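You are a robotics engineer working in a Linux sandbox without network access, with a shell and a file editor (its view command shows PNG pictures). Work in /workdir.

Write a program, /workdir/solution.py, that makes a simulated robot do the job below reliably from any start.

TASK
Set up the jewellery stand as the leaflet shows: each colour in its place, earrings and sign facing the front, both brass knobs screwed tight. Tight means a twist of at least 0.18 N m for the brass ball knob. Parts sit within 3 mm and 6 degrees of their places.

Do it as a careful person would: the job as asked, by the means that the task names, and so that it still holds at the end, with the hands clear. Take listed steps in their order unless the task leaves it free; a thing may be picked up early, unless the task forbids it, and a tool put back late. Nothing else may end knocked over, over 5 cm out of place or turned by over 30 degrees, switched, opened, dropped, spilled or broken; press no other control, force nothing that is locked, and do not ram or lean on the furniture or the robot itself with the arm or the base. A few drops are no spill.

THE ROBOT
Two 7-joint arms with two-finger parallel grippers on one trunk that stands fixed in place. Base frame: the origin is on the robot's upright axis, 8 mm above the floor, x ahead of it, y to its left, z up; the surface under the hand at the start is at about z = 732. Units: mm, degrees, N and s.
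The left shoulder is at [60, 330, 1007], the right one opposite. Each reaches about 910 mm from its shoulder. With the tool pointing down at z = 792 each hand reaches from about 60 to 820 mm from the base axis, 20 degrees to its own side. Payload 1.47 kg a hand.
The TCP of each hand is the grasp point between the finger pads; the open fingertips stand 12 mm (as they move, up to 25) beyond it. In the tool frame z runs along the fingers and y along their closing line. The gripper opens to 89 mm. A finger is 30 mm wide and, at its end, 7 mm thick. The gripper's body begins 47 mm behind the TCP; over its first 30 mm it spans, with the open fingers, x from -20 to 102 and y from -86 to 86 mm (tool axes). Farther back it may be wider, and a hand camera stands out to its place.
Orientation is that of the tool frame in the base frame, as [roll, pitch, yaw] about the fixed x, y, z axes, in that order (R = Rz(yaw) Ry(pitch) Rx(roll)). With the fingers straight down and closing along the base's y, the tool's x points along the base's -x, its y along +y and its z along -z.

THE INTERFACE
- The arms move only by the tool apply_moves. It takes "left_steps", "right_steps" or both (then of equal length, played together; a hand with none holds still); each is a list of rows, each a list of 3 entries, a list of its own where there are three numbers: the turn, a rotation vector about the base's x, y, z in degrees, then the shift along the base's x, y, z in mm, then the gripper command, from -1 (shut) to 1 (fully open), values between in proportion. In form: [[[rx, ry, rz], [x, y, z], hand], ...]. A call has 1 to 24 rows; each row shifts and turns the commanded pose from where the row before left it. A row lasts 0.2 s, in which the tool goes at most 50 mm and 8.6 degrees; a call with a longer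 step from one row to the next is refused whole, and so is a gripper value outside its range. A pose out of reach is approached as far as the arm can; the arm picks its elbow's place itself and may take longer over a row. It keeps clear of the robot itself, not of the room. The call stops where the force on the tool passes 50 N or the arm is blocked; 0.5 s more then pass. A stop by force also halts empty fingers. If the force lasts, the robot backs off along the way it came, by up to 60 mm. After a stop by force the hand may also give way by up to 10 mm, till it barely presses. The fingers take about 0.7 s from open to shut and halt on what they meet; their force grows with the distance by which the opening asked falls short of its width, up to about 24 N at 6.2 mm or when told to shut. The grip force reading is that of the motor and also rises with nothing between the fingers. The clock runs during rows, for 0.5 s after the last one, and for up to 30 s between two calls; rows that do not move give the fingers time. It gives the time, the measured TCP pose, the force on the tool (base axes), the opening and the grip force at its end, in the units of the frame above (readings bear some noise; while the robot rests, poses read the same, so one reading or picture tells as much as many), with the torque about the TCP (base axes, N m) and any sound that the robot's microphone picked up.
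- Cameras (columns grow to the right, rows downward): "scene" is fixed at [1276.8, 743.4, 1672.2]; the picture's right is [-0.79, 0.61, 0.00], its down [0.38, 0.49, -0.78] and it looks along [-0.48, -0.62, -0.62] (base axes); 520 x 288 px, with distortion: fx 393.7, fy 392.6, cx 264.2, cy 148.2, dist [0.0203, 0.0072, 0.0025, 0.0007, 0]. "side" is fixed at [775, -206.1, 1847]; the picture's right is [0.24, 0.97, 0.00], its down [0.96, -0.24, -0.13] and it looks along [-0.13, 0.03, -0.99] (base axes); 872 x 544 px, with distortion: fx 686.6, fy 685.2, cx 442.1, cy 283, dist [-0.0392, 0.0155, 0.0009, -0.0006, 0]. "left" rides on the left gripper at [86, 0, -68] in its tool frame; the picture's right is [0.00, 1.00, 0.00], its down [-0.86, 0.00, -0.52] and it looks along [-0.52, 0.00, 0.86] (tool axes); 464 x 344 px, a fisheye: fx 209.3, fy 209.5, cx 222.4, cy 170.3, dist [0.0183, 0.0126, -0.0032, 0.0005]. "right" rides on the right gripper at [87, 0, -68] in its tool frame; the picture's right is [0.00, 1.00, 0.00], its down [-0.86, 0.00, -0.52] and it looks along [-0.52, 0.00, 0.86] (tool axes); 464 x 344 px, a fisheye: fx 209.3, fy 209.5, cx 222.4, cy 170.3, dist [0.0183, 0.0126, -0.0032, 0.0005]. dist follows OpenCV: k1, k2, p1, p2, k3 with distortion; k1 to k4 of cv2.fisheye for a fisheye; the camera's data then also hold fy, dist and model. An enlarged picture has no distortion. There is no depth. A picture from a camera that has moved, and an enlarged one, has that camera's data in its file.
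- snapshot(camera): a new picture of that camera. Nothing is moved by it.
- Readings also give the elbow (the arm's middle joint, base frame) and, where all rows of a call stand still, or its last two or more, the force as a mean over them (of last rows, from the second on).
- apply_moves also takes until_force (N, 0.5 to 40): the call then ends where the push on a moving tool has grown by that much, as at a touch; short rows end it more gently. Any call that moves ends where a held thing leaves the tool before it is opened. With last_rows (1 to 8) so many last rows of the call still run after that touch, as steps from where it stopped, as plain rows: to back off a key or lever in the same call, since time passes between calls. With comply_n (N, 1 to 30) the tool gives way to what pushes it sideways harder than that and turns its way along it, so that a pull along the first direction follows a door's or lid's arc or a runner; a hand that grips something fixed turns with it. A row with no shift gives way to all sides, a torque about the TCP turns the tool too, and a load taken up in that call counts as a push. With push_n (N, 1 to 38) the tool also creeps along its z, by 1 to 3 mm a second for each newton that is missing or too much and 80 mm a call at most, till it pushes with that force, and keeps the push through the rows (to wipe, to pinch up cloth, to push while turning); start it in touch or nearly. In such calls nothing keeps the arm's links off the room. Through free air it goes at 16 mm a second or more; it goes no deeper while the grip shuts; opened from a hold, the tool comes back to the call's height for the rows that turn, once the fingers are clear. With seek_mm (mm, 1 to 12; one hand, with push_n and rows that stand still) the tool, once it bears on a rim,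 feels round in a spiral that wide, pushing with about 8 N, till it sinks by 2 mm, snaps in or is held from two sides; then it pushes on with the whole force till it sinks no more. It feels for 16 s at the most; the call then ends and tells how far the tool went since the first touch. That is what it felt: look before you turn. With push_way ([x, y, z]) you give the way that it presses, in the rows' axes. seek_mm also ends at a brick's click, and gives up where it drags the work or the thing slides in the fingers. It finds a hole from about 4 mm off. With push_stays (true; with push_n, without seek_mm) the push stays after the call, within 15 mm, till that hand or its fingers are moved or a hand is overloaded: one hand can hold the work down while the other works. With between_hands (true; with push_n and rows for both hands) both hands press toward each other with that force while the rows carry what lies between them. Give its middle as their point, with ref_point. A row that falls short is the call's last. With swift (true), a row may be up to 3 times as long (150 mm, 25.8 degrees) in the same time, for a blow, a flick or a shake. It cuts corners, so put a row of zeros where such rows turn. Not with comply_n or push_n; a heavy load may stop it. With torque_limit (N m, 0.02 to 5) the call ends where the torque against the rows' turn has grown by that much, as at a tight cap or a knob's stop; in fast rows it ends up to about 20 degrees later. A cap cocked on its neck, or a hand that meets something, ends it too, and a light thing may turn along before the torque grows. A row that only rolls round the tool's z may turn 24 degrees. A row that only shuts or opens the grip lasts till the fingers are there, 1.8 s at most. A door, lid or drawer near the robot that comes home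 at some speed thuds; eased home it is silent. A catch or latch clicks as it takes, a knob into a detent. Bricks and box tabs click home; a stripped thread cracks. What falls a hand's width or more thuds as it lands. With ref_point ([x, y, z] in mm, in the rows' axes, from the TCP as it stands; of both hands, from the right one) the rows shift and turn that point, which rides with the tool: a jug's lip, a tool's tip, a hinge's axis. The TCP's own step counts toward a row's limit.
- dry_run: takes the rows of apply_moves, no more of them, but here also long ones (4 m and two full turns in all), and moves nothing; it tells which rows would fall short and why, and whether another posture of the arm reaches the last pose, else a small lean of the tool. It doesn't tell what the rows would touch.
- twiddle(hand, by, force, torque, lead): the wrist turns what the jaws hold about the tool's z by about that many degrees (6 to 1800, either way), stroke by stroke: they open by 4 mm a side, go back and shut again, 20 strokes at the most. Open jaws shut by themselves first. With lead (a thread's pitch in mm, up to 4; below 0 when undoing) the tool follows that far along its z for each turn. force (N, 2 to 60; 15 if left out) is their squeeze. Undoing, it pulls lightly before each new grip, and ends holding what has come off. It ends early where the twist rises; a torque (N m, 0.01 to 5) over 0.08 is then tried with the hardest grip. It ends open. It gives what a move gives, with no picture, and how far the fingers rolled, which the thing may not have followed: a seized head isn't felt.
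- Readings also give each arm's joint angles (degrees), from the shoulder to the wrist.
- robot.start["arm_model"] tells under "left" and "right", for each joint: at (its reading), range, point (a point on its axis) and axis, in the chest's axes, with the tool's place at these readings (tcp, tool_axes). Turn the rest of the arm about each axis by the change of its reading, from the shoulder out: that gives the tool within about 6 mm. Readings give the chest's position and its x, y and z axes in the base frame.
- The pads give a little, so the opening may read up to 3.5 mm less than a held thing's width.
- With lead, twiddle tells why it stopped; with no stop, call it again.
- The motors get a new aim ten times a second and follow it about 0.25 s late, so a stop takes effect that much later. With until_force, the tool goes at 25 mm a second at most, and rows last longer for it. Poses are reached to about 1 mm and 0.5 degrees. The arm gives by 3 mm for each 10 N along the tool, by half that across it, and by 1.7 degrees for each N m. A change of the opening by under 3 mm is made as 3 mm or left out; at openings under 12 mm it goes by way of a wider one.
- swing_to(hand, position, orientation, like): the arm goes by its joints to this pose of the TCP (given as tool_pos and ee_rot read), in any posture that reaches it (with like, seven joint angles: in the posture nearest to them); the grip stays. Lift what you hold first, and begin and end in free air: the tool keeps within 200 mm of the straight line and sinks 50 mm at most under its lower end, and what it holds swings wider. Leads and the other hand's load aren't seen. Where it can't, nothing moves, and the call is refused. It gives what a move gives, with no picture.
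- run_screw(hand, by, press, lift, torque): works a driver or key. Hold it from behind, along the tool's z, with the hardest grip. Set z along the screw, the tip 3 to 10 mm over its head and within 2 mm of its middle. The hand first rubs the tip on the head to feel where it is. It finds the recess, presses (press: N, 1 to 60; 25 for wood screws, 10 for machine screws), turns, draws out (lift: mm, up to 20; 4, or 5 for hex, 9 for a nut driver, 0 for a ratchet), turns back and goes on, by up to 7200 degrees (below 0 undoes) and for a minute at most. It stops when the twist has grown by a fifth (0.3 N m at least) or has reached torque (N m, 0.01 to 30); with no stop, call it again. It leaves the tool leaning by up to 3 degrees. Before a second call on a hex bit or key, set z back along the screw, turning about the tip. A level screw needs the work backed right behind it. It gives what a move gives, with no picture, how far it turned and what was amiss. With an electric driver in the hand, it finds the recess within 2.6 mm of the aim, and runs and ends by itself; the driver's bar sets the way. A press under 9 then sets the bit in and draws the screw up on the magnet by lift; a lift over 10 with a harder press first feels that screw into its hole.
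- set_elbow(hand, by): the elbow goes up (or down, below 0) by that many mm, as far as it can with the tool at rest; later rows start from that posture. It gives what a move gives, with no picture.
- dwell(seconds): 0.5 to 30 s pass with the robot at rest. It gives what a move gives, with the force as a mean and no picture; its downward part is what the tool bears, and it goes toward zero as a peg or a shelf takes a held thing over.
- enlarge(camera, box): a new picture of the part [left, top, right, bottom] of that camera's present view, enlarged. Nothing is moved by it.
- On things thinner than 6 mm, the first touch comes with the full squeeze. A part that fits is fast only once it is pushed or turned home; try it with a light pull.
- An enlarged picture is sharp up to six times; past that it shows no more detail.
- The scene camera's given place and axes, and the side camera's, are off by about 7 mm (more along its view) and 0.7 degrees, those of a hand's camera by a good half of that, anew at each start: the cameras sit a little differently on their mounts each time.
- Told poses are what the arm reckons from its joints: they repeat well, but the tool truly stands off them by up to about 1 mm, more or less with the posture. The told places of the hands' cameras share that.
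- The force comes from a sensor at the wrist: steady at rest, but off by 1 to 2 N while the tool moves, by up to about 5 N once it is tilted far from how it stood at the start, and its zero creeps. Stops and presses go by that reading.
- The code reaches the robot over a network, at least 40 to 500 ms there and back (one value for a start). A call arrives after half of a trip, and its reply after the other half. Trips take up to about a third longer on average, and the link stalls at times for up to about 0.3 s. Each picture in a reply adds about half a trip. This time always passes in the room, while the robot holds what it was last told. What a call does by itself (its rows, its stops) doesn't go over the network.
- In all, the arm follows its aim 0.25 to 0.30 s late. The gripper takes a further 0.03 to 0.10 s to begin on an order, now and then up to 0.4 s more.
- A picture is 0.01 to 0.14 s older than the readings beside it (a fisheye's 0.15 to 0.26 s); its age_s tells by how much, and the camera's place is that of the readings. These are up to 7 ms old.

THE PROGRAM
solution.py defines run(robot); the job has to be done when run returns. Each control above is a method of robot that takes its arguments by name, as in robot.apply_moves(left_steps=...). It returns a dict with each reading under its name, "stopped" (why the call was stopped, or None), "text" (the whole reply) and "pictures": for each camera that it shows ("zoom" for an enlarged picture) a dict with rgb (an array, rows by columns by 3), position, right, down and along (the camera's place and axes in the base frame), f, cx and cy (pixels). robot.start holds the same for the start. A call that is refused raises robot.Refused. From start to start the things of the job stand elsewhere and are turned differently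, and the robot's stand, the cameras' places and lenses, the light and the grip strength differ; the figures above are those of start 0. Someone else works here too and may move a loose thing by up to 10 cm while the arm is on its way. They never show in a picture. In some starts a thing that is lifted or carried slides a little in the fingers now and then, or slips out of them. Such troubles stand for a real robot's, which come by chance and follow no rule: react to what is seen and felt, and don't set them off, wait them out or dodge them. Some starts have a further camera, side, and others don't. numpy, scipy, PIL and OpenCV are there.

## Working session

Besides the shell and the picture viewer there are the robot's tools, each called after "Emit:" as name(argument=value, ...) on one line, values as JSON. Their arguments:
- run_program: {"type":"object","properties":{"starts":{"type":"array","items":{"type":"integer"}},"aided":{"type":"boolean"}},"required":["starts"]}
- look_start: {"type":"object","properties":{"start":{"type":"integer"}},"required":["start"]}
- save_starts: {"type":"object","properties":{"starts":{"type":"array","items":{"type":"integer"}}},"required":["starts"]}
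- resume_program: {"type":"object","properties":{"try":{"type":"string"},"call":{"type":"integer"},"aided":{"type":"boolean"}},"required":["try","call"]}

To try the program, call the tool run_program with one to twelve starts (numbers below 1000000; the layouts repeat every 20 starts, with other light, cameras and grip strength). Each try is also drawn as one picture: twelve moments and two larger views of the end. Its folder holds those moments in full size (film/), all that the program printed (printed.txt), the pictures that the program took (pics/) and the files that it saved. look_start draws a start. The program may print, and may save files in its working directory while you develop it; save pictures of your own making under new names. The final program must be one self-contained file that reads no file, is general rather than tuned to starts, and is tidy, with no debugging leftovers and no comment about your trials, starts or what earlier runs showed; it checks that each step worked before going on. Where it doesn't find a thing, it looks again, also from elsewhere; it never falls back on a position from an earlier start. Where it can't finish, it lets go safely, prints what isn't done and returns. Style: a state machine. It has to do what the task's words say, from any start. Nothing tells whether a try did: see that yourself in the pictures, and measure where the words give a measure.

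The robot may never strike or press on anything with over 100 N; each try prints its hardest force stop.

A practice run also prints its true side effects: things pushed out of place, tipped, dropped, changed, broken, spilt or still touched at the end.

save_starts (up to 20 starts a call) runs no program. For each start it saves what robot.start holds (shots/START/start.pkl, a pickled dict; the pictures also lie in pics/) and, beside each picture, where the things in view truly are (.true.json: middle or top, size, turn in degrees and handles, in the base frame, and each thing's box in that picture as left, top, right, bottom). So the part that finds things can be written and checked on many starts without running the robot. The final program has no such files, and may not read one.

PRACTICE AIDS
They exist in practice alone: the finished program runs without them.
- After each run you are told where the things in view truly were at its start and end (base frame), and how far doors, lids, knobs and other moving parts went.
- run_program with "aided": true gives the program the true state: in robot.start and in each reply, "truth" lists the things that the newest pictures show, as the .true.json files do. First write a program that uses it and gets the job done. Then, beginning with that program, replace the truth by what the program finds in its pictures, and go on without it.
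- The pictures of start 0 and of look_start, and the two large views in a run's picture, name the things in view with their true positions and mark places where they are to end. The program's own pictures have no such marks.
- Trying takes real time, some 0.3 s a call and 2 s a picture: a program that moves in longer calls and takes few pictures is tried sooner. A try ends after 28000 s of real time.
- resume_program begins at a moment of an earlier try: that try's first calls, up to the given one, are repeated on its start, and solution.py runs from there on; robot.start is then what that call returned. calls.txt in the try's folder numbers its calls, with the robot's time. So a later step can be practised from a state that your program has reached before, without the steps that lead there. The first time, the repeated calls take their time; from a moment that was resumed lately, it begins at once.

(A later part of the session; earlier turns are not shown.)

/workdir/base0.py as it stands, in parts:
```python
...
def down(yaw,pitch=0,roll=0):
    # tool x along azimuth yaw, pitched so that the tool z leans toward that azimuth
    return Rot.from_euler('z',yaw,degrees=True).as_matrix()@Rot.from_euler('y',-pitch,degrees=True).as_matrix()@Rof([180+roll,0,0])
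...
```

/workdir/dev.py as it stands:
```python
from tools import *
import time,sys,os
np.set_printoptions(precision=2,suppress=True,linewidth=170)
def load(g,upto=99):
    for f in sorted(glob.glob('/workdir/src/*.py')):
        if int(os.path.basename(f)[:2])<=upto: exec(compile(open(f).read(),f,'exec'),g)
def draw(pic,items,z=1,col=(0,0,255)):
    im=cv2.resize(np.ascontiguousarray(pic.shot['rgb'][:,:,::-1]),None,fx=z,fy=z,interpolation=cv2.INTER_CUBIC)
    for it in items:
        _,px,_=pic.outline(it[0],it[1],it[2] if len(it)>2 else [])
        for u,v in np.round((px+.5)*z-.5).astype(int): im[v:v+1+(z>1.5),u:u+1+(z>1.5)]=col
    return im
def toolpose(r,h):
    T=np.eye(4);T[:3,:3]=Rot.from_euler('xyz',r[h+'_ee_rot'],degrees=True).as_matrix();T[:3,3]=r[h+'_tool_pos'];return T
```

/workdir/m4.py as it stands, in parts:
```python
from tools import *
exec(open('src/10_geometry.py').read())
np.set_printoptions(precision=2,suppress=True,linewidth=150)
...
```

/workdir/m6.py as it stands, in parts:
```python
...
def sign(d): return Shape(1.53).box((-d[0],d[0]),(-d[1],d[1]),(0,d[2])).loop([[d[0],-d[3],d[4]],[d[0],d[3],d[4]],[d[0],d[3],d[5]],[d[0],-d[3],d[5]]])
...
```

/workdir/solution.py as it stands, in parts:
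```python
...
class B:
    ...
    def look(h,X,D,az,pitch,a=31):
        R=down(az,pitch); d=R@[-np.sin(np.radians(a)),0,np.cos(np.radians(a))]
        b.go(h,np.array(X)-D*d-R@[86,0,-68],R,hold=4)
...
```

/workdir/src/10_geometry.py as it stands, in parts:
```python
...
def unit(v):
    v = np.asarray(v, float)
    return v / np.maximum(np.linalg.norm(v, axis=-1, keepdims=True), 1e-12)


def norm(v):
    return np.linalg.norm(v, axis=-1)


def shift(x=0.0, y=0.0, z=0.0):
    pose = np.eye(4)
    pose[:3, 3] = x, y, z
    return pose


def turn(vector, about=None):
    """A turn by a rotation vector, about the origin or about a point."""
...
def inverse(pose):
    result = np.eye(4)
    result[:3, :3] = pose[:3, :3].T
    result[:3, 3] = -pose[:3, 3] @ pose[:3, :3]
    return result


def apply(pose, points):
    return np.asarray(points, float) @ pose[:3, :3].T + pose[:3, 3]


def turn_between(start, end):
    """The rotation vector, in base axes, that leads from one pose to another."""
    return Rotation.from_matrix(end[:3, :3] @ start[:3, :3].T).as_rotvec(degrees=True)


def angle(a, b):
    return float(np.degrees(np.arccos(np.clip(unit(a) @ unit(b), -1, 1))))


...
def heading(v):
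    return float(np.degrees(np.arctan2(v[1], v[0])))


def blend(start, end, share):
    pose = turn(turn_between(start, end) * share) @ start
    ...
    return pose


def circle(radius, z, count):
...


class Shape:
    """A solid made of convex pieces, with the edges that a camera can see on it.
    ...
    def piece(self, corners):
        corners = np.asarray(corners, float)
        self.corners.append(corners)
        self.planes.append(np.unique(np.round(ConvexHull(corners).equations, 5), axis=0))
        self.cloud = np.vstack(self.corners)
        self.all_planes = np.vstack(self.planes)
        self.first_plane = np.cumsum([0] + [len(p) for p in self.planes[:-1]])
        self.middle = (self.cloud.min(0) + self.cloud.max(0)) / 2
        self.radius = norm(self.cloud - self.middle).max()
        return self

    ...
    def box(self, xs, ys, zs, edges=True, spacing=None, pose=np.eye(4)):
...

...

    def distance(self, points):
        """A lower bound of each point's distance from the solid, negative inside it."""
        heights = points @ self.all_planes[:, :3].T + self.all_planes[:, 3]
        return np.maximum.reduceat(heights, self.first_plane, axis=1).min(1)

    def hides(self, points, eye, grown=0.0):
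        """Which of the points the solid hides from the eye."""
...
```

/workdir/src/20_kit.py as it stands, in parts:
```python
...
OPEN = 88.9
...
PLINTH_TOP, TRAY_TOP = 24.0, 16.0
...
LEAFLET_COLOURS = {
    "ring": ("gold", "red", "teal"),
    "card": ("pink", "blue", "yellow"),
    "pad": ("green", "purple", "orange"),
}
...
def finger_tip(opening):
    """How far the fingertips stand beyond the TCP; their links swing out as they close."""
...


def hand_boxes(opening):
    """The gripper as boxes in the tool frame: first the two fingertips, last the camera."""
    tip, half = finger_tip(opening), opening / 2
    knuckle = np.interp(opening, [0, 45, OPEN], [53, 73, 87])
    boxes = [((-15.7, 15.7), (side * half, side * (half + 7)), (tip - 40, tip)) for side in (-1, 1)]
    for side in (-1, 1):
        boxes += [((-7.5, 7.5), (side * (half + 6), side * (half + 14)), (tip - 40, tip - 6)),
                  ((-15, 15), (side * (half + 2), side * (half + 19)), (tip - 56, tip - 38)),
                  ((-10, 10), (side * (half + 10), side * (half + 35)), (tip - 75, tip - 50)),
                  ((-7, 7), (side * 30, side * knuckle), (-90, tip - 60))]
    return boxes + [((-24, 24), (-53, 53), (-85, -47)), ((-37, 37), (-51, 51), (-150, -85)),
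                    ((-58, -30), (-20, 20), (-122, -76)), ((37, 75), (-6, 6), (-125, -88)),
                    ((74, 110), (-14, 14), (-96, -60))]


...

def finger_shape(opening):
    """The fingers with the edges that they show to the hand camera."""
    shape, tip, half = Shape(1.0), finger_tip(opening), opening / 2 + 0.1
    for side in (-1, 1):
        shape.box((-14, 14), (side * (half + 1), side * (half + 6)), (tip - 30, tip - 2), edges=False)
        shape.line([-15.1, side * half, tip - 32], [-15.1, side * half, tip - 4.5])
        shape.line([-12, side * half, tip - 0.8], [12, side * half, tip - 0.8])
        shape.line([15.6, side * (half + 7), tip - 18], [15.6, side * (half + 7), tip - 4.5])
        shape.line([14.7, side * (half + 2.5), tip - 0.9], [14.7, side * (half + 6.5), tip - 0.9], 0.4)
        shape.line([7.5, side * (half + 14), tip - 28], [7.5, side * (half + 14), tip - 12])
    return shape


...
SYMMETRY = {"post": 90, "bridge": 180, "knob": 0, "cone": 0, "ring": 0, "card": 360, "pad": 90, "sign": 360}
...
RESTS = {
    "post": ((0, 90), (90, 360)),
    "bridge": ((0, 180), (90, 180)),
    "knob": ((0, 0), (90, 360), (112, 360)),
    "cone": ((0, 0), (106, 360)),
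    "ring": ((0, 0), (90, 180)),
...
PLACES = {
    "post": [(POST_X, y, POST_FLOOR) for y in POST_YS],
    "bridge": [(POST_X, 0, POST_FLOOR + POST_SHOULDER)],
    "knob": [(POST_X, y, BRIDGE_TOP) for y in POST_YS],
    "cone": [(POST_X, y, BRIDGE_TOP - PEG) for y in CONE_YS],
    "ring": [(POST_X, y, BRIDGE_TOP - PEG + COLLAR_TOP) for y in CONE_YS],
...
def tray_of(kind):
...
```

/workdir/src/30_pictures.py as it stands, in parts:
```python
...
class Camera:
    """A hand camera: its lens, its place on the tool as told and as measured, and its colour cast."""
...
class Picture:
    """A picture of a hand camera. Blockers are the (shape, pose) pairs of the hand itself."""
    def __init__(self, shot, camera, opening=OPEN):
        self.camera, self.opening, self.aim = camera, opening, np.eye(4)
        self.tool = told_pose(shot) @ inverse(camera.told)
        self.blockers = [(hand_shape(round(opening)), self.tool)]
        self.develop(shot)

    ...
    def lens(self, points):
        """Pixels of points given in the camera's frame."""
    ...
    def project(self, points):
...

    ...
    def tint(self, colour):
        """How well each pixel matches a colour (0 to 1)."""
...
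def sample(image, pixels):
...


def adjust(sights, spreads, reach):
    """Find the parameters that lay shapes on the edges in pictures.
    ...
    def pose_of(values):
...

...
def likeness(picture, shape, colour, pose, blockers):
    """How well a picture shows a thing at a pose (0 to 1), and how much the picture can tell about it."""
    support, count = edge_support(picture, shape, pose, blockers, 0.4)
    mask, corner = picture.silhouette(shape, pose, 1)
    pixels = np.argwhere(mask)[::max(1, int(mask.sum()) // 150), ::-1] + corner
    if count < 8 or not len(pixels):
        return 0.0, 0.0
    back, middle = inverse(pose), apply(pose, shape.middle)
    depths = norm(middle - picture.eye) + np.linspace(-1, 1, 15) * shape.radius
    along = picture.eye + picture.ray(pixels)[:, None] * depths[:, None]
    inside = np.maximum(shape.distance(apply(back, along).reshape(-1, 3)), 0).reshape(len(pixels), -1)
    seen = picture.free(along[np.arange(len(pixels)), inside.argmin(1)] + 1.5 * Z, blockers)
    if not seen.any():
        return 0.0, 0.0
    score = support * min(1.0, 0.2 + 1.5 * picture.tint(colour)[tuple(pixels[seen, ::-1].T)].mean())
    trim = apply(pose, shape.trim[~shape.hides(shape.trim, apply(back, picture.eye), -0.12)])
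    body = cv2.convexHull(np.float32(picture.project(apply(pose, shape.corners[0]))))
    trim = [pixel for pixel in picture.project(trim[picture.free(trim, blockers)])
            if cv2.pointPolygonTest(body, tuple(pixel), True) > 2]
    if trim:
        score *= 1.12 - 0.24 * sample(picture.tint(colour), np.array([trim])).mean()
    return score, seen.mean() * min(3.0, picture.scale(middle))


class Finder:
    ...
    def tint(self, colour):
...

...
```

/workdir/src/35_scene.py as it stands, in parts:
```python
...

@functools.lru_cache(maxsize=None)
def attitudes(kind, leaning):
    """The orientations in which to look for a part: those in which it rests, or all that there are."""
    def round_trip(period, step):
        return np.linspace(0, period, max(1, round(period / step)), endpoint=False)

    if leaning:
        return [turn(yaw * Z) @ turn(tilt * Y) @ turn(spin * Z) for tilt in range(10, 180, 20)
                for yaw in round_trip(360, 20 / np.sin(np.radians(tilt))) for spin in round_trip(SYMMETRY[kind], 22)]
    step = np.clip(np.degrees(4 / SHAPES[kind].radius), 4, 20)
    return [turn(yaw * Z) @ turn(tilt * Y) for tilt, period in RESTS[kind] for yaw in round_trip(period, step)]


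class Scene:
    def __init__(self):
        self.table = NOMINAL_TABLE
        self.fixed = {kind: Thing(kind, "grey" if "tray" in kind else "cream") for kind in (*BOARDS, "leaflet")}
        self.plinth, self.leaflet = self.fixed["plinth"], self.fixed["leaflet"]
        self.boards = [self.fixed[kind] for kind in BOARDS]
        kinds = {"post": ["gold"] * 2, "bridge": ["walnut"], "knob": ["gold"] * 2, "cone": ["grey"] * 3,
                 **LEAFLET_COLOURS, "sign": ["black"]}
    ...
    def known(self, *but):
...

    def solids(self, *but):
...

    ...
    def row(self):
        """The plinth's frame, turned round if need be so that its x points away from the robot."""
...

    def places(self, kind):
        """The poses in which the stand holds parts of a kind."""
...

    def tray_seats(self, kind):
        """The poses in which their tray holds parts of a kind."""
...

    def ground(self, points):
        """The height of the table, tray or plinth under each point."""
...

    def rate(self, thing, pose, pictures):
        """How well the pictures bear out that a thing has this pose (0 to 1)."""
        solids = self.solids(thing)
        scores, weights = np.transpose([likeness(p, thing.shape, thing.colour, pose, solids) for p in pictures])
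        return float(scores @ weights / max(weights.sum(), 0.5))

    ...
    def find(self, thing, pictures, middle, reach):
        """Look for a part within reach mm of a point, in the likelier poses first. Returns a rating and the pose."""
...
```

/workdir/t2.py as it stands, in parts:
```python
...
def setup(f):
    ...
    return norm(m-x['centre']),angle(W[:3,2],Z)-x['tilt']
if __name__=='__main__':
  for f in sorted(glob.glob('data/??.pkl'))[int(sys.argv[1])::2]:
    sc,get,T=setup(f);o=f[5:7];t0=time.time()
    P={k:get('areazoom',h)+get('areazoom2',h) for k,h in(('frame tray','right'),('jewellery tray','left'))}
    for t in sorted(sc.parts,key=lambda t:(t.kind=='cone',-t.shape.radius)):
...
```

View /workdir/v/a.png

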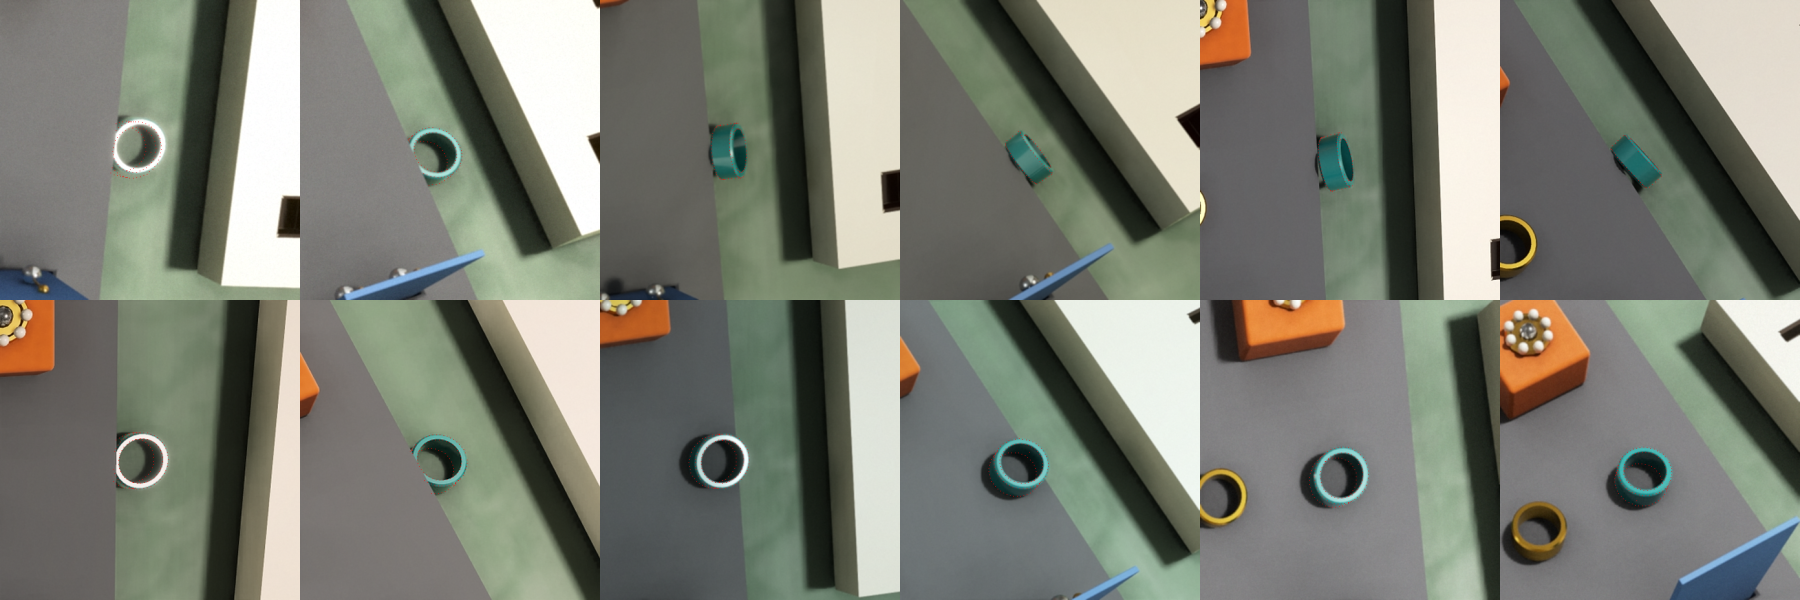

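```bash
cd /workdir && python3 - <<'EOF'
p='src/30_pictures.py';s=open(p).read()
s=s.replace('''    score = support * min(1.0, 0.2 + 1.5 * picture.tint(colour)[tuple(pixels[seen, ::-1].T)].mean())
''','''    where = tuple(pixels[seen, ::-1].T)
    glare = picture.rgb[where].min(1) > 225
    score = support * min(1.0, 0.2 + 1.5 * np.maximum(picture.tint(colour)[where], 0.4 * glare).mean())
''')
open(p,'w').write(s)
p='src/10_geometry.py';s=open(p).read()
s=s.replace('''    def distance(self, points):''','''    @functools.cached_property
    def skin(self):
        """Points along the edges of all pieces, for measuring gaps."""
        points = [self.cloud]
        for corners in self.corners:
            hull = ConvexHull(corners)
            for face, side in zip(*np.nonzero(hull.neighbors > np.arange(len(hull.neighbors))[:, None])):
                if hull.equations[face, :3] @ hull.equations[hull.neighbors[face, side], :3] < 0.999:
                    a, b = corners[np.delete(hull.simplices[face], side)]
                    points.append(np.linspace(a, b, int(norm(b - a) / 4) + 2)[1:-1])
        return np.vstack(points)

    def distance(self, points):''')
s=s.replace('''        self.middle = (self.cloud.min(0) + self.cloud.max(0)) / 2
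''','''        self.middle = (self.cloud.min(0) + self.cloud.max(0)) / 2
        self.half_size = self.cloud.max(0) - self.middle
''')
s+='''

def gap_between(first, second, most):
    """The gap between two (shape, pose) pairs, measured up to most mm."""
    if norm(apply(first[1], first[0].middle) - apply(second[1], second[0].middle)) \\
            > first[0].radius + second[0].radius + most:
        return most
    for (shape, pose), (other, other_pose) in ((first, second), (second, first)):
        points = apply(inverse(other_pose) @ pose, shape.skin)
        points = points[(np.abs(points - other.middle) < other.half_size + most).all(1)]
        if len(points):
            most = min(most, other.distance(points).min())
    return most
'''
open(p,'w').write(s)
p='src/20_kit.py';s=open(p).read()
i=s.index("def hand_boxes");j=s.index("def finger_shape")
s=s[:i]+'''@functools.lru_cache(maxsize=None)
def hand_shape(opening, whole=True):
    """The gripper in the tool frame: the whole of it, or only what its own camera sees."""
    shape, tip, half = Shape(), finger_tip(opening), opening / 2
    knuckle = np.interp(opening, [0, 45, OPEN], [53, 73, 87])
    profile = [(15.7, -40), (15.7, -3), (14.8, -0.9), (12.7, 0)]
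    for side in (-1, 1):
        shape.piece([[sign * x, side * (half + y), tip + z] for x, z in profile for sign in (-1, 1) for y in (0, 7)])
        shape.box((-7.5, 7.5), (side * (half + 6), side * (half + 14)), (tip - 40, tip - 6), edges=False)
        shape.box((-15, 15), (side * (half + 2), side * (half + 19)), (tip - 56, tip - 38), edges=False)
        shape.box((-10, 10), (side * (half + 10), side * (half + 35)), (tip - 75, tip - 50), edges=False)
        shape.box((-7, 7), (side * 30, side * knuckle), (-90, tip - 60), edges=False)
    shape.box((-24, 24), (-53, 53), (-85, -47), edges=False).box((-37, 37), (-51, 51), (-150, -85), edges=False)
    if whole:
        shape.box((-58, -30), (-20, 20), (-122, -76), edges=False).box((37, 75), (-6, 6), (-125, -88), edges=False)
        shape.box((74, 110), (-14, 14), (-96, -60), edges=False)
    return shape


'''+s[j:]
open(p,'w').write(s)
p='src/30_pictures.py';s=open(p).read()
s=s.replace("hand_shape(round(opening))","hand_shape(round(opening), False)")
open(p,'w').write(s)
EOF
cat > src/40_arm.py <<'EOF'
# ---------------------------------------------------------------------------
# The arms: where they reach, and how much room they need
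# ---------------------------------------------------------------------------

EASY_POSTURE = np.array([0.0, 30, 0, 100, 0, 60, 0])
LONGEST_STRETCH = 641.0


class Arm:
    """The kinematics of an arm. Its methods take and give whole stacks of postures and poses."""

    def __init__(self, start, side):
        model, chest = start["arm_model"][side], shift(*start["chest position"])
        chest[:3, :3] = np.transpose(start["chest axes"])
        self.at, self.range = np.array(model["at"]), np.array(model["range"])
        self.points, self.axes = apply(chest, model["point"]), unit(model["axis"] @ chest[:3, :3].T)
        self.tool = shift(*apply(chest, model["tcp"]))
        self.tool[:3, :3] = Rotation.from_matrix(chest[:3, :3] @ np.transpose(model["tool_axes"])).as_matrix()
        self.shoulder = self.points[1]
        self.crosses = [np.cross(np.eye(3), axis) for axis in self.axes]

    def forward(self, joints):
        """The tool's poses, and a point and the direction of each joint's axis."""
        angles = np.radians(joints - self.at)[..., None, None]
        rotation, offset, points, axes = np.tile(np.eye(3), (len(joints), 1, 1)), 0, [], []
        for i, cross in enumerate(self.crosses):
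            points.append(rotation @ self.points[i] + offset)
            axes.append(rotation @ self.axes[i])
            step = np.sin(angles[:, i]) * cross + (1 - np.cos(angles[:, i])) * (cross @ cross)
            rotation = rotation + rotation @ step
            offset = points[-1] - rotation @ self.points[i]
        tools = np.tile(np.eye(4), (len(joints), 1, 1))
        tools[:, :3, :3], tools[:, :3, 3] = rotation, offset
        return tools @ self.tool, np.stack(points, 1), np.stack(axes, 1)

    def approach(self, joints, tools, rounds, moving=np.ones(7)):
        """The postures that come nearest to the poses by the least motion, and by how far they miss them."""
        for _ in range(rounds + 1):
            reached, points, axes = self.forward(joints)
            turns = Rotation.from_matrix(tools[:, :3, :3] @ reached[:, :3, :3].transpose(0, 2, 1)).as_rotvec()
            errors = np.c_[(tools - reached)[:, :3, 3] / 1000, turns]
            slopes = np.dstack([np.cross(axes, reached[:, None, :3, 3] - points) / 1000, axes]) * moving[:, None]
            pull = np.linalg.solve(slopes.transpose(0, 2, 1) @ slopes + 2e-5 * np.eye(6), errors[..., None])
            steps = np.degrees(slopes @ pull)[..., 0]
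            steps *= np.minimum(1, 25 / np.maximum(np.abs(steps).max(1, keepdims=True), 1e-9))
            joints = np.clip(joints + steps, self.range[:, 0] + 6, self.range[:, 1] - 6)
            joints[:, 3] = np.minimum(joints[:, 3], 152)
        return joints, norm(errors * [1000, 1000, 1000, 200, 200, 200])

    def postures(self, tools):
        """Postures with the elbow up for these poses, and the strain of each: infinite if it is out of reach."""
        tools = np.reshape(tools, (-1, 4, 4))
        joints = np.tile(EASY_POSTURE, (len(tools), 1))
        out = tools[:, :3, 3] - 247 * tools[:, :3, 2] - self.shoulder
        joints[:, 0] = np.degrees(np.arctan2(out[:, 1], out[:, 0])) * np.sign(self.axes[0, 2])
        easy, _, axes = self.forward(joints)
        relative = easy[:, :3, :3].transpose(0, 2, 1) @ tools[:, :3, :3]
        roll = np.arctan2(relative[:, 1, 0] - relative[:, 0, 1], relative[:, 0, 0] + relative[:, 1, 1])
        joints[:, 6] = np.degrees(roll) * np.sign((axes[:, 6] * easy[:, :3, 2]).sum(1))
        joints, missed = self.approach(joints, tools, 9, np.arange(7) != 2)
        stretch = norm(self.forward(joints)[1][:, 4] - self.shoulder)
        strain = (np.maximum(stretch - 600, 0) / 30) ** 2 + (joints[:, 6] / 130) ** 2 + (joints[:, 4] / 70) ** 4
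        within = (missed < 0.5) & (stretch < LONGEST_STRETCH) & (np.abs(joints[:, [4, 6]]) < [100, 160]).all(1)
        return joints, np.where(within, strain, np.inf)

    def follow(self, joints, path):
        """The postures that the arm takes along a path of poses, or None if it cannot keep to it."""
        postures = [np.array([joints], float)]
        for tool in path:
            posture, missed = self.approach(postures[-1], tool[None], 2)
            if missed[0] > 1.5:
                return None
            postures.append(posture)
        return np.vstack(postures[1:])

    def balls(self, joints):
        """The middles of balls that cover the arm down to the gripper, for each posture, and their radii."""
        tools, points, axes = self.forward(np.reshape(joints, (-1, 7)))
        shoulder, upper, elbow, wrist, _, last = points[:, 1:].transpose(1, 0, 2)
        forearm = wrist + axes[:, 4] * ((elbow - wrist) * axes[:, 4]).sum(1, keepdims=True)
        flange, crown = (tools[:, :3, 3] - back * tools[:, :3, 2] for back in (170, 250))
        links = [(shoulder, upper, 55, 9), (elbow - 35 * axes[:, 3], elbow + 35 * axes[:, 3], 55, 3),
                 (elbow, (forearm + wrist) / 2, 52, 6), (forearm, wrist, 48, 11),
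                 (wrist - 35 * axes[:, 5], wrist + 35 * axes[:, 5], 50, 3), (crown, flange, 47, 4)]
        middles = np.concatenate([np.linspace(a, b, count, axis=1) for a, b, _, count in links], axis=1)
        return middles, np.concatenate([np.full(count, radius) for *_, radius, count in links])
EOF
cat >> src/35_scene.py <<'EOF'

    def room(self, shape, pose, *but, most=12.0):
        """The gap between a shape and the table and the things on it, measured up to most mm."""
        gap = min(most, apply(pose, shape.cloud)[:, 2].min() - self.table)
        for thing in self.known(*but):
            doubt = 4.0 * (thing is self.leaflet)
            if gap > -1:
                gap = gap_between((shape, pose), (thing.shape, thing.pose), gap + doubt) - doubt
        return gap

    def room_for_balls(self, middles, radii, *but):
        """The same for each of several sets of balls."""
        points = middles.reshape(-1, 3)
        gaps = [points[:, 2] - self.table] + [
            thing.shape.distance(apply(inverse(thing.pose), points)) if thing.shape.radius > 50
            else norm(points - thing.middle) - thing.shape.radius for thing in self.known(*but)]
        return (np.min(gaps, axis=0).reshape(middles.shape[:2]) - radii).min(1)

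    def calibrate(self, cameras, views, finger_views):
        """Measure how the cameras sit on the hands, together with the places of the plinth and the trays."""
        def nudge(values):
            return shift(*values[:3]) @ turn(values[3:6])

        def as_seen(picture, pose_of):
            first, eye = 6 * cameras.index(picture.camera), picture.pose
            return lambda values: eye @ inverse(nudge(values[first:])) @ inverse(eye) @ pose_of(values)

        def board_pose(index, values):
            x, y, yaw = values[13 + 3 * index:][:3]
            return shift(x, y, values[12]) @ self.boards[index].pose @ turn(yaw * Z)

        for reach in (6, 1.6):
            sights = [(view, board.shape, as_seen(view, functools.partial(board_pose, index)), self.solids(board))
                      for view in views for index, board in enumerate(self.boards)]
            sights += [(view, finger_shape(view.opening), as_seen(view, lambda _, tool=view.tool: tool), None)
                       for view in finger_views]
            result = adjust(sights, [4, 4, 4, 0.6, 0.6, 0.6] * 2 + [10] + [10, 10, 2] * 3, reach)
            for index, camera in enumerate(cameras):
                camera.mount = camera.mount @ nudge(result[6 * index:])
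            for index, board in enumerate(self.boards):
                board.pose = board_pose(index, result)
            self.table += result[12]

    def balance_colours(self, picture):
        """Take the camera's colour cast from the nearer tray, which is plain grey."""
        tray = min(self.boards[1:], key=lambda board: norm(board.middle - picture.eye))
        points = apply(tray.pose, list(itertools.product(range(-90, 91, 10), range(-120, 121, 10), [TRAY_TOP])))
        grey = np.maximum(np.median(sample(picture.rgb, picture.project(points)[None])[0], axis=0), 1)
        picture.camera.gains = np.float32(grey[1] / grey)
EOF
cat > src/45_hand.py <<'EOF'
# ---------------------------------------------------------------------------
# The hands: moving, gripping and looking
# ---------------------------------------------------------------------------

ROWS_PER_CALL = 24
HIGH = 1130.0


class Setback(Exception):
    """A step has not worked out; the job goes on from a fresh look."""


class Slipped(Setback):
    """The held part has left the fingers."""


def pointing_down(point, azimuth, lean=0.0):
    """A tool pose with the camera's side toward the azimuth, and the fingers leaning that way."""
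    return shift(*point) @ turn(azimuth * Z) @ turn(-lean * Y) @ turn(180 * X)


def straight(start, end, step=30.0):
    """The poses on a straight line, without the first, at most step mm apart."""
    count = int(max(norm(end[:3, 3] - start[:3, 3]) / step, norm(turn_between(start, end)) / 6)) + 1
    return [blend(start, end, share) for share in np.arange(1, count + 1) / count]


class Link:
    """The robot, with its latest readings."""

    def __init__(self, robot):
        self.robot, self.readings = robot, dict(robot.start)

    def call(self, name, **arguments):
        try:
            reply = getattr(self.robot, name)(**arguments)
        except self.robot.Refused as refusal:
            raise Setback(f"{name} was refused: {refusal}") from refusal
        self.readings.update(reply)
        return reply


class Hand:
    def __init__(self, link, scene, side):
        self.link, self.scene, self.side, self.sign = link, scene, side, 1 if side == "left" else -1
        self.arm = Arm(link.readings, side)
        shot = link.readings["pictures"].get(side) or link.call("snapshot", camera=side)["pictures"][side]
        self.camera = Camera(shot, self.tool)
        self.rest = pointing_down([400, 600 * self.sign, HIGH - 60], 30 * self.sign, 5)
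        self.other = None
        self.command, self.held, self.grip = 1.0, None, None

    def reading(self, name):
        return np.array(self.link.readings[f"{self.side}_{name}"], float)

    @property
    def tool(self):
        pose = shift(*self.reading("tool_pos"))
        pose[:3, :3] = Rotation.from_euler("xyz", self.reading("ee_rot"), degrees=True).as_matrix()
        return pose

    @property
    def opening(self):
        return float(np.clip(self.reading("grip_width"), 0, OPEN))

    def call(self, name, **arguments):
        reply = self.link.call(name, **arguments)
        if self.held:
            self.held.pose = self.tool @ self.grip
        return reply

    def move(self, path, **options):
        """Go through a list of poses, one in each row. Returns why the robot stopped short, or None."""
        width, poses = self.opening, [self.tool, *path]
        rows = [[turn_between(a, b).tolist(), (b - a)[:3, 3].tolist(), self.command] for a, b in zip(poses, path)]
        for first in range(0, len(rows), ROWS_PER_CALL):
            steps = {f"{self.side}_steps": rows[first:first + ROWS_PER_CALL]}
            stopped = self.call("apply_moves", **steps, **options)["stopped"]
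            if self.held and self.opening < 0.4 * width:
                raise Slipped(f"the {self.held} has slipped out of the fingers")
            if stopped:
                return stopped
        return None

    def go(self, path):
        """Move through free air."""
        stopped = self.move(path)
        if stopped:
            raise Setback(f"the {self.side} arm was stopped: {stopped}")

    def settle(self, goal):
        """Go straight to a pose nearby, and correct what is left over."""
        for _ in range(3):
            if norm((goal - self.tool)[:3, 3]) > 0.2 or norm(turn_between(self.tool, goal)) > 0.15:
                self.go(straight(self.tool, goal, 15.0) + [goal])

    def rise(self, height):
        start = self.tool
        self.go([shift(z=min(z, height)) @ start for z in (2, 6, *np.arange(14, height + 12, 12))])

    def open(self, width):
        """Bring the fingers to an opening; whatever they hold is let go."""
        command = float(np.clip(2 * width / OPEN - 1, -1, 1))
        if abs(command - self.command) > 0.02:
            self.command, self.held = command, None
            self.go([self.tool] * 2)

    def room(self, tool, opening, *but):
        """The gap between the scene and the hand, with what it holds, at a pose."""
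        gap = self.scene.room(hand_shape(round(opening)), tool, self.held, *but)
        return min(gap, self.scene.room(self.held.shape, tool @ self.grip, self.held)) if self.held else gap

    def passable(self, path):
        """Whether the arm can follow a path and keeps clear of the scene and of the other arm."""
        postures = self.arm.follow(self.reading("joint angles"), path)
        if postures is None:
            return False
        middles, radii = self.arm.balls(np.vstack([self.reading("joint angles"), postures]))
        gaps = self.scene.room_for_balls(middles, radii, self.held)
        if gaps.min() < min(5.0, gaps[0] - 1):
            return False
        poses = [self.tool, *path]
        ends = [(pose[:3, 3], self.room(pose, self.opening)) for pose in (poses[0], poses[-1])]
        for pose in (pose for a, b in zip(poses, path) for pose in straight(a, b, 14.0)):
            needed = min(9.0, *(gap - 1 + 0.15 * norm(pose[:3, 3] - end) for end, gap in ends))
            if self.room(pose, self.opening) < needed:
                return False
        return True

    def routes(self, goal):
        """Paths to a pose, the lowest first: straight up, across as the joints go, and straight down."""
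        start = self.tool
        if norm((goal - start)[:3, 3]) < 80 and norm(turn_between(start, goal)) < 25:
            yield straight(start, goal)
        for level in min(start[2, 3], goal[2, 3]) + np.array([0, 20, 45, 75, 110, 150, 200, 260, 330]):
            tops = []
            for end in (start, goal):
                inward = unit((self.arm.shoulder - end[:3, 3]) * [1, 1, 0])
                options = [shift(*(by * inward + max(0, level - end[2, 3]) * Z)) @ end for by in (0, 10, 25, 50, 100, 170)]
                postures, strains = self.arm.postures(options)
                tops += [(options[i], postures[i]) for i in np.flatnonzero(strains < np.inf)[:1]]
            if len(tops) == 2:
                (first, first_posture), (last, last_posture) = tops
                across = self.arm.forward(np.linspace(first_posture, last_posture, 200))[0]
                length = np.cumsum([max(norm((b - a)[:3, 3]) / (32 if self.held else 42), norm(turn_between(a, b)) / 6.5)
                                    for a, b in zip(across, across[1:])])
                steps = np.flatnonzero(np.diff(np.floor(length), prepend=0))
                yield straight(start, first) + list(across[steps]) + [last] + straight(last, goal)

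    def travel(self, goal):
        """Go to a pose by a path that is clear."""
        if goal is not self.rest:
            self.other.park()
        for _ in range(2):
            for path in self.routes(goal):
                if self.passable(path):
                    return self.go(path + [goal])
            self.call("set_elbow", hand=self.side, by=150)
        raise Setback(f"the {self.side} arm finds no clear way")

    def park(self):
        if norm((self.rest - self.tool)[:3, 3]) > 30:
            self.travel(self.rest)

    def unfold(self):
        """From any posture: rise above everything on the table, and swing to the place of rest."""
        self.move(straight(self.tool, shift(z=max(0, HIGH - self.tool[2, 3])) @ self.tool))
        above = shift(z=HIGH - self.rest[2, 3]) @ self.rest
        self.call("swing_to", hand=self.side, position=above[:3, 3].tolist(),
                  orientation=Rotation.from_matrix(above[:3, :3]).as_euler("xyz", degrees=True).tolist(),
                  like=self.arm.postures(above)[0][0].tolist())

    def snapshot(self):
        return Picture(self.call("snapshot", camera=self.side)["pictures"][self.side], self.camera, self.opening)

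    def zoom(self, point, radius):
        """An enlarged picture of what lies within a radius of a point."""
        wide, seen = self.camera.wide, apply(inverse(self.tool @ self.camera.mount), point)
        half = np.clip(wide.shot["f"] * np.arctan(radius / norm(seen)), 24, 0.4 * wide.size.min())
        middle = np.clip(wide.lens(seen), half, wide.size - half)
        reply = self.call("enlarge", camera=self.side, box=[*(middle - half).tolist(), *(middle + half).tolist()])
        return Picture(reply["pictures"]["zoom"], self.camera, self.opening)

    def viewpoint(self, point, distance, earlier=(), *but):
        """A pose from which the camera has a clear view of a point, from another side than the earlier pictures."""
        azimuth = heading(point - self.arm.shoulder)
        sides = np.array([turn(bearing * Z)[:3, :3] @ turn(slant * Y)[:3, 2]
                          for slant in (8, 20, 32, 45) for bearing in range(0, 360, 30)])
        targets = point + np.vstack([circle(8, 6, 6), [[0, 0, 6]]])
        tools, costs = [], []
        for side in sides:
            eye = point + distance * side
            hidden = np.any([shape.hides(apply(inverse(pose), targets), apply(inverse(pose), eye))
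                             for shape, pose in self.scene.solids(*but)], axis=0).mean()
            cost = (8 * hidden + abs(angle(side, Z) - 24) / 15
                    + sum(max(0, 32 - angle(side, picture.eye - point)) / 5 for picture in earlier))
            for twist, lean in itertools.product((-70, -35, 0, 35, 70), (0, 15, 30, 45)):
                tool = pointing_down(eye, azimuth + twist, lean) @ shift(*-self.camera.mount[:3, 3])
                off_centre = angle((tool @ self.camera.mount)[:3, :3] @ [0, -0.15, 1], -side)
                if off_centre < 24:
                    tools.append(tool)
                    costs.append(cost + (off_centre / 18) ** 2 + norm(turn_between(self.tool, tool)) / 150)
        postures, strains = self.arm.postures(tools)
        costs = np.where(self.scene.room_for_balls(*self.arm.balls(postures)) > 25, costs + strains, np.inf)
        for index in np.argsort(costs)[:np.isfinite(costs).sum()]:
            if tools[index][2, 3] > self.scene.table + 90 and self.room(tools[index], OPEN) >= 12:
                return tools[index]
        return None
EOF
cat > src/50_plan.py <<'EOF'
# ---------------------------------------------------------------------------
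# Planning: which hand takes a part how, and where it is set down on the way
# ---------------------------------------------------------------------------

LEAST_ROOM = 0.9

# How parts are pinched: the part's tilt as in RESTS, the height of the pinched spot along its z, the
# closing axis, the width, how far the fingers reach down past that spot, and a cost.
PINCHES = {
    "post": [(0, 74, Y, 14, 14, 0), (90, 58, Y, 14, 5.5, 1)],
    "bridge": [(0, 7, X, 42, 5.6, 0)],
    "knob": [(0, 8.5, Y, 24, 6.5, 0), (100, 6.3, Y, 24, 8, 1)],
    "cone": [(0, 16, Y, 25, 5.5, 0), (106, 14.5, Y, 25, 9, 1)],
    "ring": [(0, 5.5, Y, 23, 4.2, 0), (50, 4, Y, 23, 5, 1), (90, 4, Y, 23, 6, 1)],
    "card": [(0, 58, X, 2.4, 8, 0)],
    "pad": [(0, 12, Y, 39.6, 5.5, 0), (90, 8, Y, 39.6, 4, 1), (180, 6, Y, 39.6, 6, 1)],
    "sign": [(0, 44, X, 3, 10, 0), (0, 42, Y, 58, 10, 1.5)],
}

# The tilts from which a part falls onto its base when it is let go.
RIGHTING = {"cone": (18, 28, 36), "knob": (15, 30), "ring": (15, 30, 45), "pad": (20, 40)}


@dataclass(eq=False)
class Grasp:
    pose: np.ndarray
    width: float
    cost: float
    upright: bool
    axial: bool


@dataclass(eq=False)
class Station:
    """A place for a part: the pose in which it comes to rest, and those in which it may be taken or let go."""

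    pose: np.ndarray
    variants: list
    seat: bool = False
    goal: bool = False
    reaches: dict = field(default_factory=dict)
    found: dict = field(default_factory=dict)


@dataclass
class Reach:
    """A way to reach a station: which of its variants, as seen from its pose, and how far the fingers open."""

    cost: float
    variant: np.ndarray
    opening: float


@dataclass
class Carry:
    cost: float
    hand: Hand
    grasp: Grasp
    pick: Reach
    put: Reach
    station: Station


@functools.lru_cache(maxsize=None)
def grasps(kind):
    """The poses of the tool in a part's frame: at several leans, with the part at the pads' middle or sides."""
    result = []
    for tilt, height, across, width, below, cost in PINCHES[kind]:
        sides = (0, 180) if tilt or SYMMETRY[kind] == 360 else (0,)
        for side, lean, aside in itertools.product(sides, (0, 10, -10, 20, -20, 32, -32, 45, -45), (0, 8.5, -8.5)):
            sine, cosine = np.sin(np.radians(lean)), np.cos(np.radians(lean))
            depth = (below - 12.7 * abs(sine) - aside * sine - 3 * (1 - cosine)) / cosine
            if depth < (-2.5 if SYMMETRY[kind] else 2.5 if tilt else 0.8):
                continue
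            tool = pointing_down([0, 0, 0], heading(across) - 90 + side, lean) @ shift(-aside, 0, depth - finger_tip(width))
            shallow = max(0, below - depth * cosine) / below
            result.append(Grasp(shift(z=height) @ turn(-tilt * Y) @ tool, width,
                                cost + 0.06 * abs(aside) + 1.5 * shallow, not tilt, not (tilt or lean or aside)))
    return sorted(result, key=lambda grasp: grasp.cost)


def spins(kind):
    return [turn(yaw * Z) for yaw in range(0, 360, SYMMETRY[kind] or 15)]


class Planner:
    """Finds the first carry of the shortest way that takes a part to its place."""

    def __init__(self, scene, hands, part):
        self.scene, self.hands, self.part, self.kind = scene, hands, part, part.kind

    def station(self, pose, **flags):
        return Station(pose, [(spin, 0.0) for spin in spins(self.kind)], **flags)

    def righting(self, pose, **flags):
        """A station at which the part may also be let go tilted, to fall onto its base."""
        station, shape = self.station(pose, **flags), self.part.shape
        for yaw, tilt, spin in itertools.product(range(0, 360, SYMMETRY[self.kind] or 30), RIGHTING[self.kind],
                                                 range(0, 360, SYMMETRY[self.kind] or 360)):
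            tilted = turn(yaw * Z) @ turn(tilt * Y, shape.corners[0][:, 2].min() / 2 * Z) @ turn(spin * Z)
            lift = shape.corners[0][:, 2].min() - apply(tilted, shape.corners[0])[:, 2].min()
            station.variants += [(shift(z=lift + fall) @ tilted, (tilt / 25) ** 2 + fall / 3) for fall in (1, 4, 8)]
        return station

    def waypoints(self, source, goal):
        """Stations where the part can wait for another grip, the least out of the way first."""
        scene, part, stations = self.scene, self.part, []
        lying = angle(source.pose[:3, 2], Z) > 15
        seats = scene.tray_seats(self.kind) + scene.places(self.kind) * (self.kind not in ("bridge", "knob"))
        sockets = [seat[:2, 3] for seat in scene.tray_seats("post")]
        for seat in seats:
            taken = any(norm((thing.pose - seat)[:3, 3]) < 8 for thing in scene.known(part) if thing.kind != "bridge")
            if not taken and norm((seat - goal.pose)[:3, 3]) > 10:
                wide = self.kind == "cone" and norm(sockets - seat[:2, 3]).min() < 1
                stations.append(self.righting(seat) if wide and lying else self.station(seat, seat=True))
        if self.kind in ("knob", "ring", "pad"):
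            stations += [self.righting(pose) if lying else self.station(pose) for pose in self.clear_spots()]
        return sorted(stations, key=lambda s: sum(norm((s.pose - end.pose)[:3, 3]) ** 1.2 for end in (source, goal)))

    def clear_spots(self):
        """Poses on the table, the trays and the plinth with level, bare ground all round."""
        scene, radius = self.scene, norm(self.part.shape.half_size[:2]) + 6
        marks = np.vstack([apply(board.pose, board.shape.points) for board in scene.boards])[:, :2]
        for x, y in itertools.product((-160, -120, -72, -28, 18, 60), range(-480, 481, 40)):
            point = apply(scene.row, [x, y, 0])
            pose = shift(z=scene.ground(point[None])[0] - point[2]) @ scene.row @ shift(x, y)
            if norm(marks - point[:2]).min() > radius \
                    and scene.room(self.part.shape, shift(z=20) @ pose, self.part, *scene.boards, most=20) >= 19 \
                    and all(norm((thing.middle - point)[:2]) > radius + 30 for thing in scene.known(self.part, *scene.boards)):
                yield pose

    def candidates(self, station, hand):
        """For each grasp: the variants of a station that the arm can reach, with their costs, the cheapest first."""
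        if hand not in station.reaches:
            usable = [grasp for grasp in grasps(self.kind) if grasp.axial or not (station.goal and self.kind == "knob")]
            station.reaches[hand] = self.within_reach(station, hand, usable)
        return station.reaches[hand]

    def within_reach(self, station, hand, usable):
        variants, extras = map(np.array, zip(*station.variants))
        tools = station.pose @ variants[None] @ np.array([grasp.pose for grasp in usable])[:, None]
        leans = np.degrees(np.arccos(np.clip(-tools[..., 2, 2], -1, 1)))
        stretches = norm(tools[..., :3, 3] - 247 * tools[..., :3, 2] - hand.arm.shoulder)
        which = np.argwhere((leans < 58) & (stretches < LONGEST_STRETCH + 80))
        result = {}
        if len(which):
            tools, leans = tools[tuple(which.T)], leans[tuple(which.T)]
            postures, strains = hand.arm.postures(tools)
            gaps = self.scene.room_for_balls(*hand.arm.balls(postures), self.part)
            costs = strains + (leans / 30) ** 2 + extras[which[:, 1]] + np.maximum(30 - gaps, 0) / 10
            costs[gaps < 10] = np.inf
            for index in np.argsort(costs)[:np.isfinite(costs).sum()]:
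                result.setdefault(usable[which[index, 0]], []).append((costs[index], variants[which[index, 1]]))
        return result

    def best_reach(self, station, hand, grasp, candidates):
        """The cheapest of the candidates that leaves room for the hand, or None."""
        best = None
        for cost, variant in candidates:
            if best and best.cost <= cost:
                break
            tool = station.pose @ variant @ grasp.pose
            for margin in (16, 10, 6):
                opening = max(13, round(grasp.width + margin))
                gap = self.scene.room(hand_shape(opening), tool, self.part, most=2)
                if gap < LEAST_ROOM:
                    continue
                gaps = [self.scene.room(hand_shape(opening), shift(z=z) @ tool, self.part, most=7) for z in (6, 25, 45)]
                total = cost + (16 - margin) / 10 + 4 * (1 - min(gaps) / 7) ** 2
                if min(gaps) >= LEAST_ROOM and (not best or total < best.cost) \
                        and hand.arm.postures(shift(z=45) @ tool)[1][0] < np.inf:
                    best = Reach(total, variant, opening)
                if min(gaps) > 5:
                    break
        return best

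    def reach(self, station, hand, grasp):
        if (hand, grasp) not in station.found:
            station.found[hand, grasp] = self.best_reach(station, hand, grasp, self.candidates(station, hand)[grasp])
        return station.found[hand, grasp]

    def carry(self, source, target):
        """The cheapest single carry from one station to another, or None."""
        best = None
        for hand in self.hands:
            puts = self.candidates(target, hand)
            picks = self.candidates(source, hand) if puts else {}
            bounds = [(g.cost + picks[g][0][0] + puts[g][0][0], g) for g in picks if g in puts]
            for bound, grasp in sorted(bounds, key=lambda entry: entry[0]):
                if best and best.cost <= bound:
                    break
                put = self.reach(target, hand, grasp)
                pick = put and self.reach(source, hand, grasp)
                if pick and (not best or grasp.cost + pick.cost + put.cost < best.cost):
                    best = Carry(grasp.cost + pick.cost + put.cost, hand, grasp, pick, put, target)
        return best

    def first_carry(self, place):
        source, goal = self.station(self.part.pose), self.station(place, seat=True, goal=True)
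        direct = self.carry(source, goal)
        if direct and direct.cost < 9:
            return direct
        ways, onward = [(direct.cost - 6, direct)] if direct else [], []
        waypoints = self.waypoints(source, goal)
        for station in waypoints:
            last = self.carry(station, goal)
            first = last and self.carry(source, station)
            onward += [station] if last else []
            ways += [(first.cost + last.cost, first)] if first else []
            if len(ways) >= 5:
                break
        for station in waypoints if not ways else ():
            first = self.carry(source, station)
            if first and any(self.carry(station, later) for later in onward[:6]):
                return first
        return min(ways, key=lambda way: way[0])[1] if ways else None
EOF
cat > t3.py <<'EOF'
from t2 import *
class R:
    Refused=KeyError
def world(f):
    sc,get,T=setup(f)
    c=f.replace('.pkl','.parts')
    if not os.path.exists(c):
        P={k:get('areazoom',h)+get('areazoom2',h) for k,h in(('frame tray','right'),('jewellery tray','left'))}
        for t in sorted(sc.parts,key=lambda t:(t.kind=='cone',-t.shape.radius)):
            s,t.pose=sc.find(t,P[tray_of(t.kind)],sc.fixed[tray_of(t.kind)].middle,230)
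            if t.colour=='teal': s,t.pose=sc.find(t,get('teal')+get('teal2'),t.middle,25)
        pickle.dump([t.pose for t in sc.parts],open(c,'wb'))
    for t,W in zip(sc.parts,pickle.load(open(c,'rb'))): t.pose=sc.tidied(t,W)
    r=R();r.start=pickle.load(open(f,'rb'))[-1]['start'];link=Link(r)
    hands=[Hand(link,sc,h) for h in('left','right')]
    return sc,hands
if __name__=='__main__':
  fs=sorted(glob.glob('data/??.pkl'))[int(sys.argv[1])::2] if int(sys.argv[1])<2 else [f'data/{a}.pkl' for a in sys.argv[1:]]
  for f in fs:
    sc,hands=world(f);o=f[5:7];t0=time.time();done=[]
    for kind in PLACES:
        tray=sc.fixed[tray_of(kind)].middle
        for i,place in sorted(enumerate(sc.places(kind)),key=lambda e:-norm(e[1][:3,3]-tray)):
            c=[t for t in sc.parts if t.kind==kind and t not in done and (kind not in LEAFLET_COLOURS or t.colour==LEAFLET_COLOURS[kind][i])]
            t=min(c,key=lambda t:angle(t.pose[:3,2],Z));o+=' '+kind[:2]
            for n in range(4):
                cr=Planner(sc,hands,t).first_carry(place)
                if cr is None: o+='XXXX';break
                o+='%s%.0f'%(cr.hand.side[0].upper(),cr.cost)
                t.pose=cr.station.pose
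                if cr.station.goal: break
            t.pose=place;done.append(t)
    print(o,'%.0fs'%(time.time()-t0),flush=True)
EOF
python3 - <<'EOF'
p='/workdir/src/35_scene.py';s=open(p).read()
s=s.replace('''    def rate(self, thing''','''    def tidied(self, thing, pose):
        """The plainest of the poses that look the same: a round part has its y level, and square to a board."""
        if thing.kind in ("ring", "bridge") and pose[2, 2] < 0:
            pose = pose @ turn(180 * Y, thing.shape.middle)
        if SYMMETRY[thing.kind]:
            return pose
        board = min(self.boards, key=lambda b: b.shape.distance(apply(inverse(b.pose), pose[None, :3, 3]))[0])
        level = np.cross(Z, pose[:3, 2]) if angle(pose[:3, 2], Z) > 8 else board.pose[:3, 1]
        return pose @ turn((heading(level @ pose[:3, :3]) - 90) * Z)

    def rate(self, thing''')
open(p,'w').write(s)
EOF
export OMP_NUM_THREADS=1 OPENBLAS_NUM_THREADS=1; (timeout 570 python3 t3.py 0 > o0.txt 2>&1 & timeout 570 python3 t3.py 1 > o1.txt 2>&1; wait); cat o0.txt o1.txt
```

```text
20 poR0 poR0 brR1 knR0 knR0 coR0 coR0 coXXXX riL1 riL0 riXXXX caXXXX caR5 caL3 paXXXX paXXXX paXXXX siL3 9s
26 poR3 poR1 brXXXX knXXXX knR1R1 coXXXX coXXXX coR10R1 riL2 riL1 riXXXX caXXXX caL6 caL3 paXXXX paXXXX paXXXX siL4 36s
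42 poR2 poR0 brXXXX knXXXX knR0 coR0 coR0 coR9R0 riL5 riL2 riL2 caXXXX caXXXX caXXXX paXXXX paXXXX paXXXX siXXXX 5s
44 poR2 poR1 brXXXX knXXXX knR0 coR1 coR0 coXXXX riL1 riL1 riL0 caXXXX caXXXX caL4 paXXXX paXXXX paXXXX siL5 5s
47 poR2 poR0 brXXXX knXXXX knR0 coR1 coR0 coR10R0 riL1 riL0 riL0 caL5R7 caL5 caL3 paXXXX paXXXX paL5 siL2 6s
49 poR1 poR0 brR2 knR0 knR0 coR0 coR1 coR12R0 riL2 riL1 riL1 caXXXX caXXXX caL4 paL2R11 paL3R10R2 paL3R10R3 siL5 5s
51 poR4 poR0 brR4 knXXXX knR0 coR15R1 coXXXX coXXXX riL6R1 riL6 riL5 caXXXX caXXXX caL5 paXXXX paL6 paL4 siL5 8s
53 poR1L1 poR1 brXXXX knR2L4L0 knR1 coR6 coR3 coR1 riL0 riL0 riL0 caL5 caL4 caL3 paXXXX paL4 paL2 siL2 4s
56 poR4 poR0 brR1 knR3L4L0 knR0 coR1 coR0 coR11R0 riL0 riL0 riL0 caL3R6 caL3 caL3 paL4R2 paL4 paL3 siL3 7s
58 poR1 poR0 brR1 knR0 knR0 coR0 coR1 coR2 riL2 riL1 riL1 caXXXX caL1R5 caL6 paXXXX paXXXX paXXXX siXXXX 3s
21 poR3 poR1 brXXXX knXXXX knR1 coR1 coR4 coR9R0 riL1 riL0 riL9L0 caXXXX caL4 caL3 paXXXX paXXXX paL4 siL3 10s
35 poR3 poR0 brXXXX knXXXX knR1R1 coXXXX coXXXX coXXXX riL1 riL0 riL0 caXXXX caL4 caL3 paXXXX paL9 paL2 siL2 6s
43 poR4 poR1 brXXXX knR7L0 knR2R0 coR2 coR1 coXXXX riL1 riL0 riL0 caXXXX caL4 caL3 paXXXX paL7 paL2 siL2 3s
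45 poR1 poR0 brR1 knR11L2 knR0 coR0 coR10R0 coR10R0 riL0 riL0 riL0 caL3R6 caL4 caL3 paL4R4 paL3R4 paL4 siL4 6s
48 poR1L2 poR1 brXXXX knR1L13L0 knR1L13L3 coR5 coR3 coR2 riL0 riL1 riXXXX caXXXX caL5 caL3 paXXXX paL6 paL4 siL3 34s
50 poR1 poR0 brR1 knR1 knR13R0 coR0 coR1 coR1 riL1 riL0 riL0 caL4R8 caL4 caL3 paXXXX paXXXX paL5 siL3 3s
52 poR0L1 poR0 brXXXX knR5L6L1 knXXXX coR4 coR2 coR9R1 riL1 riL1 riL3 caXXXX caL6 caL4 paL9R5 paXXXX paL7 siL5 11s
54 poR2L0 poR2 brXXXX knXXXX knR2L6L1 coL9 coR3 coR10R2 riL1 riL1 riL1 caL5 caL3 caL3 paXXXX paL5 paL3 siL2 5s
57 poR2 poR1 brXXXX knR10L0 knR3R0 coR3 coR1 coR0 riL1 riL0 riL0 caXXXX caL4 caL3 paXXXX paXXXX paL3 siL2 3s
59 poR1 poR0 brXXXX knR1 knR0 coR1 coR10R0 coR9R0 riL1 riL0 riL1 caL4R7 caL4 caL3 paXXXX paXXXX paL5 siL4 4s
```

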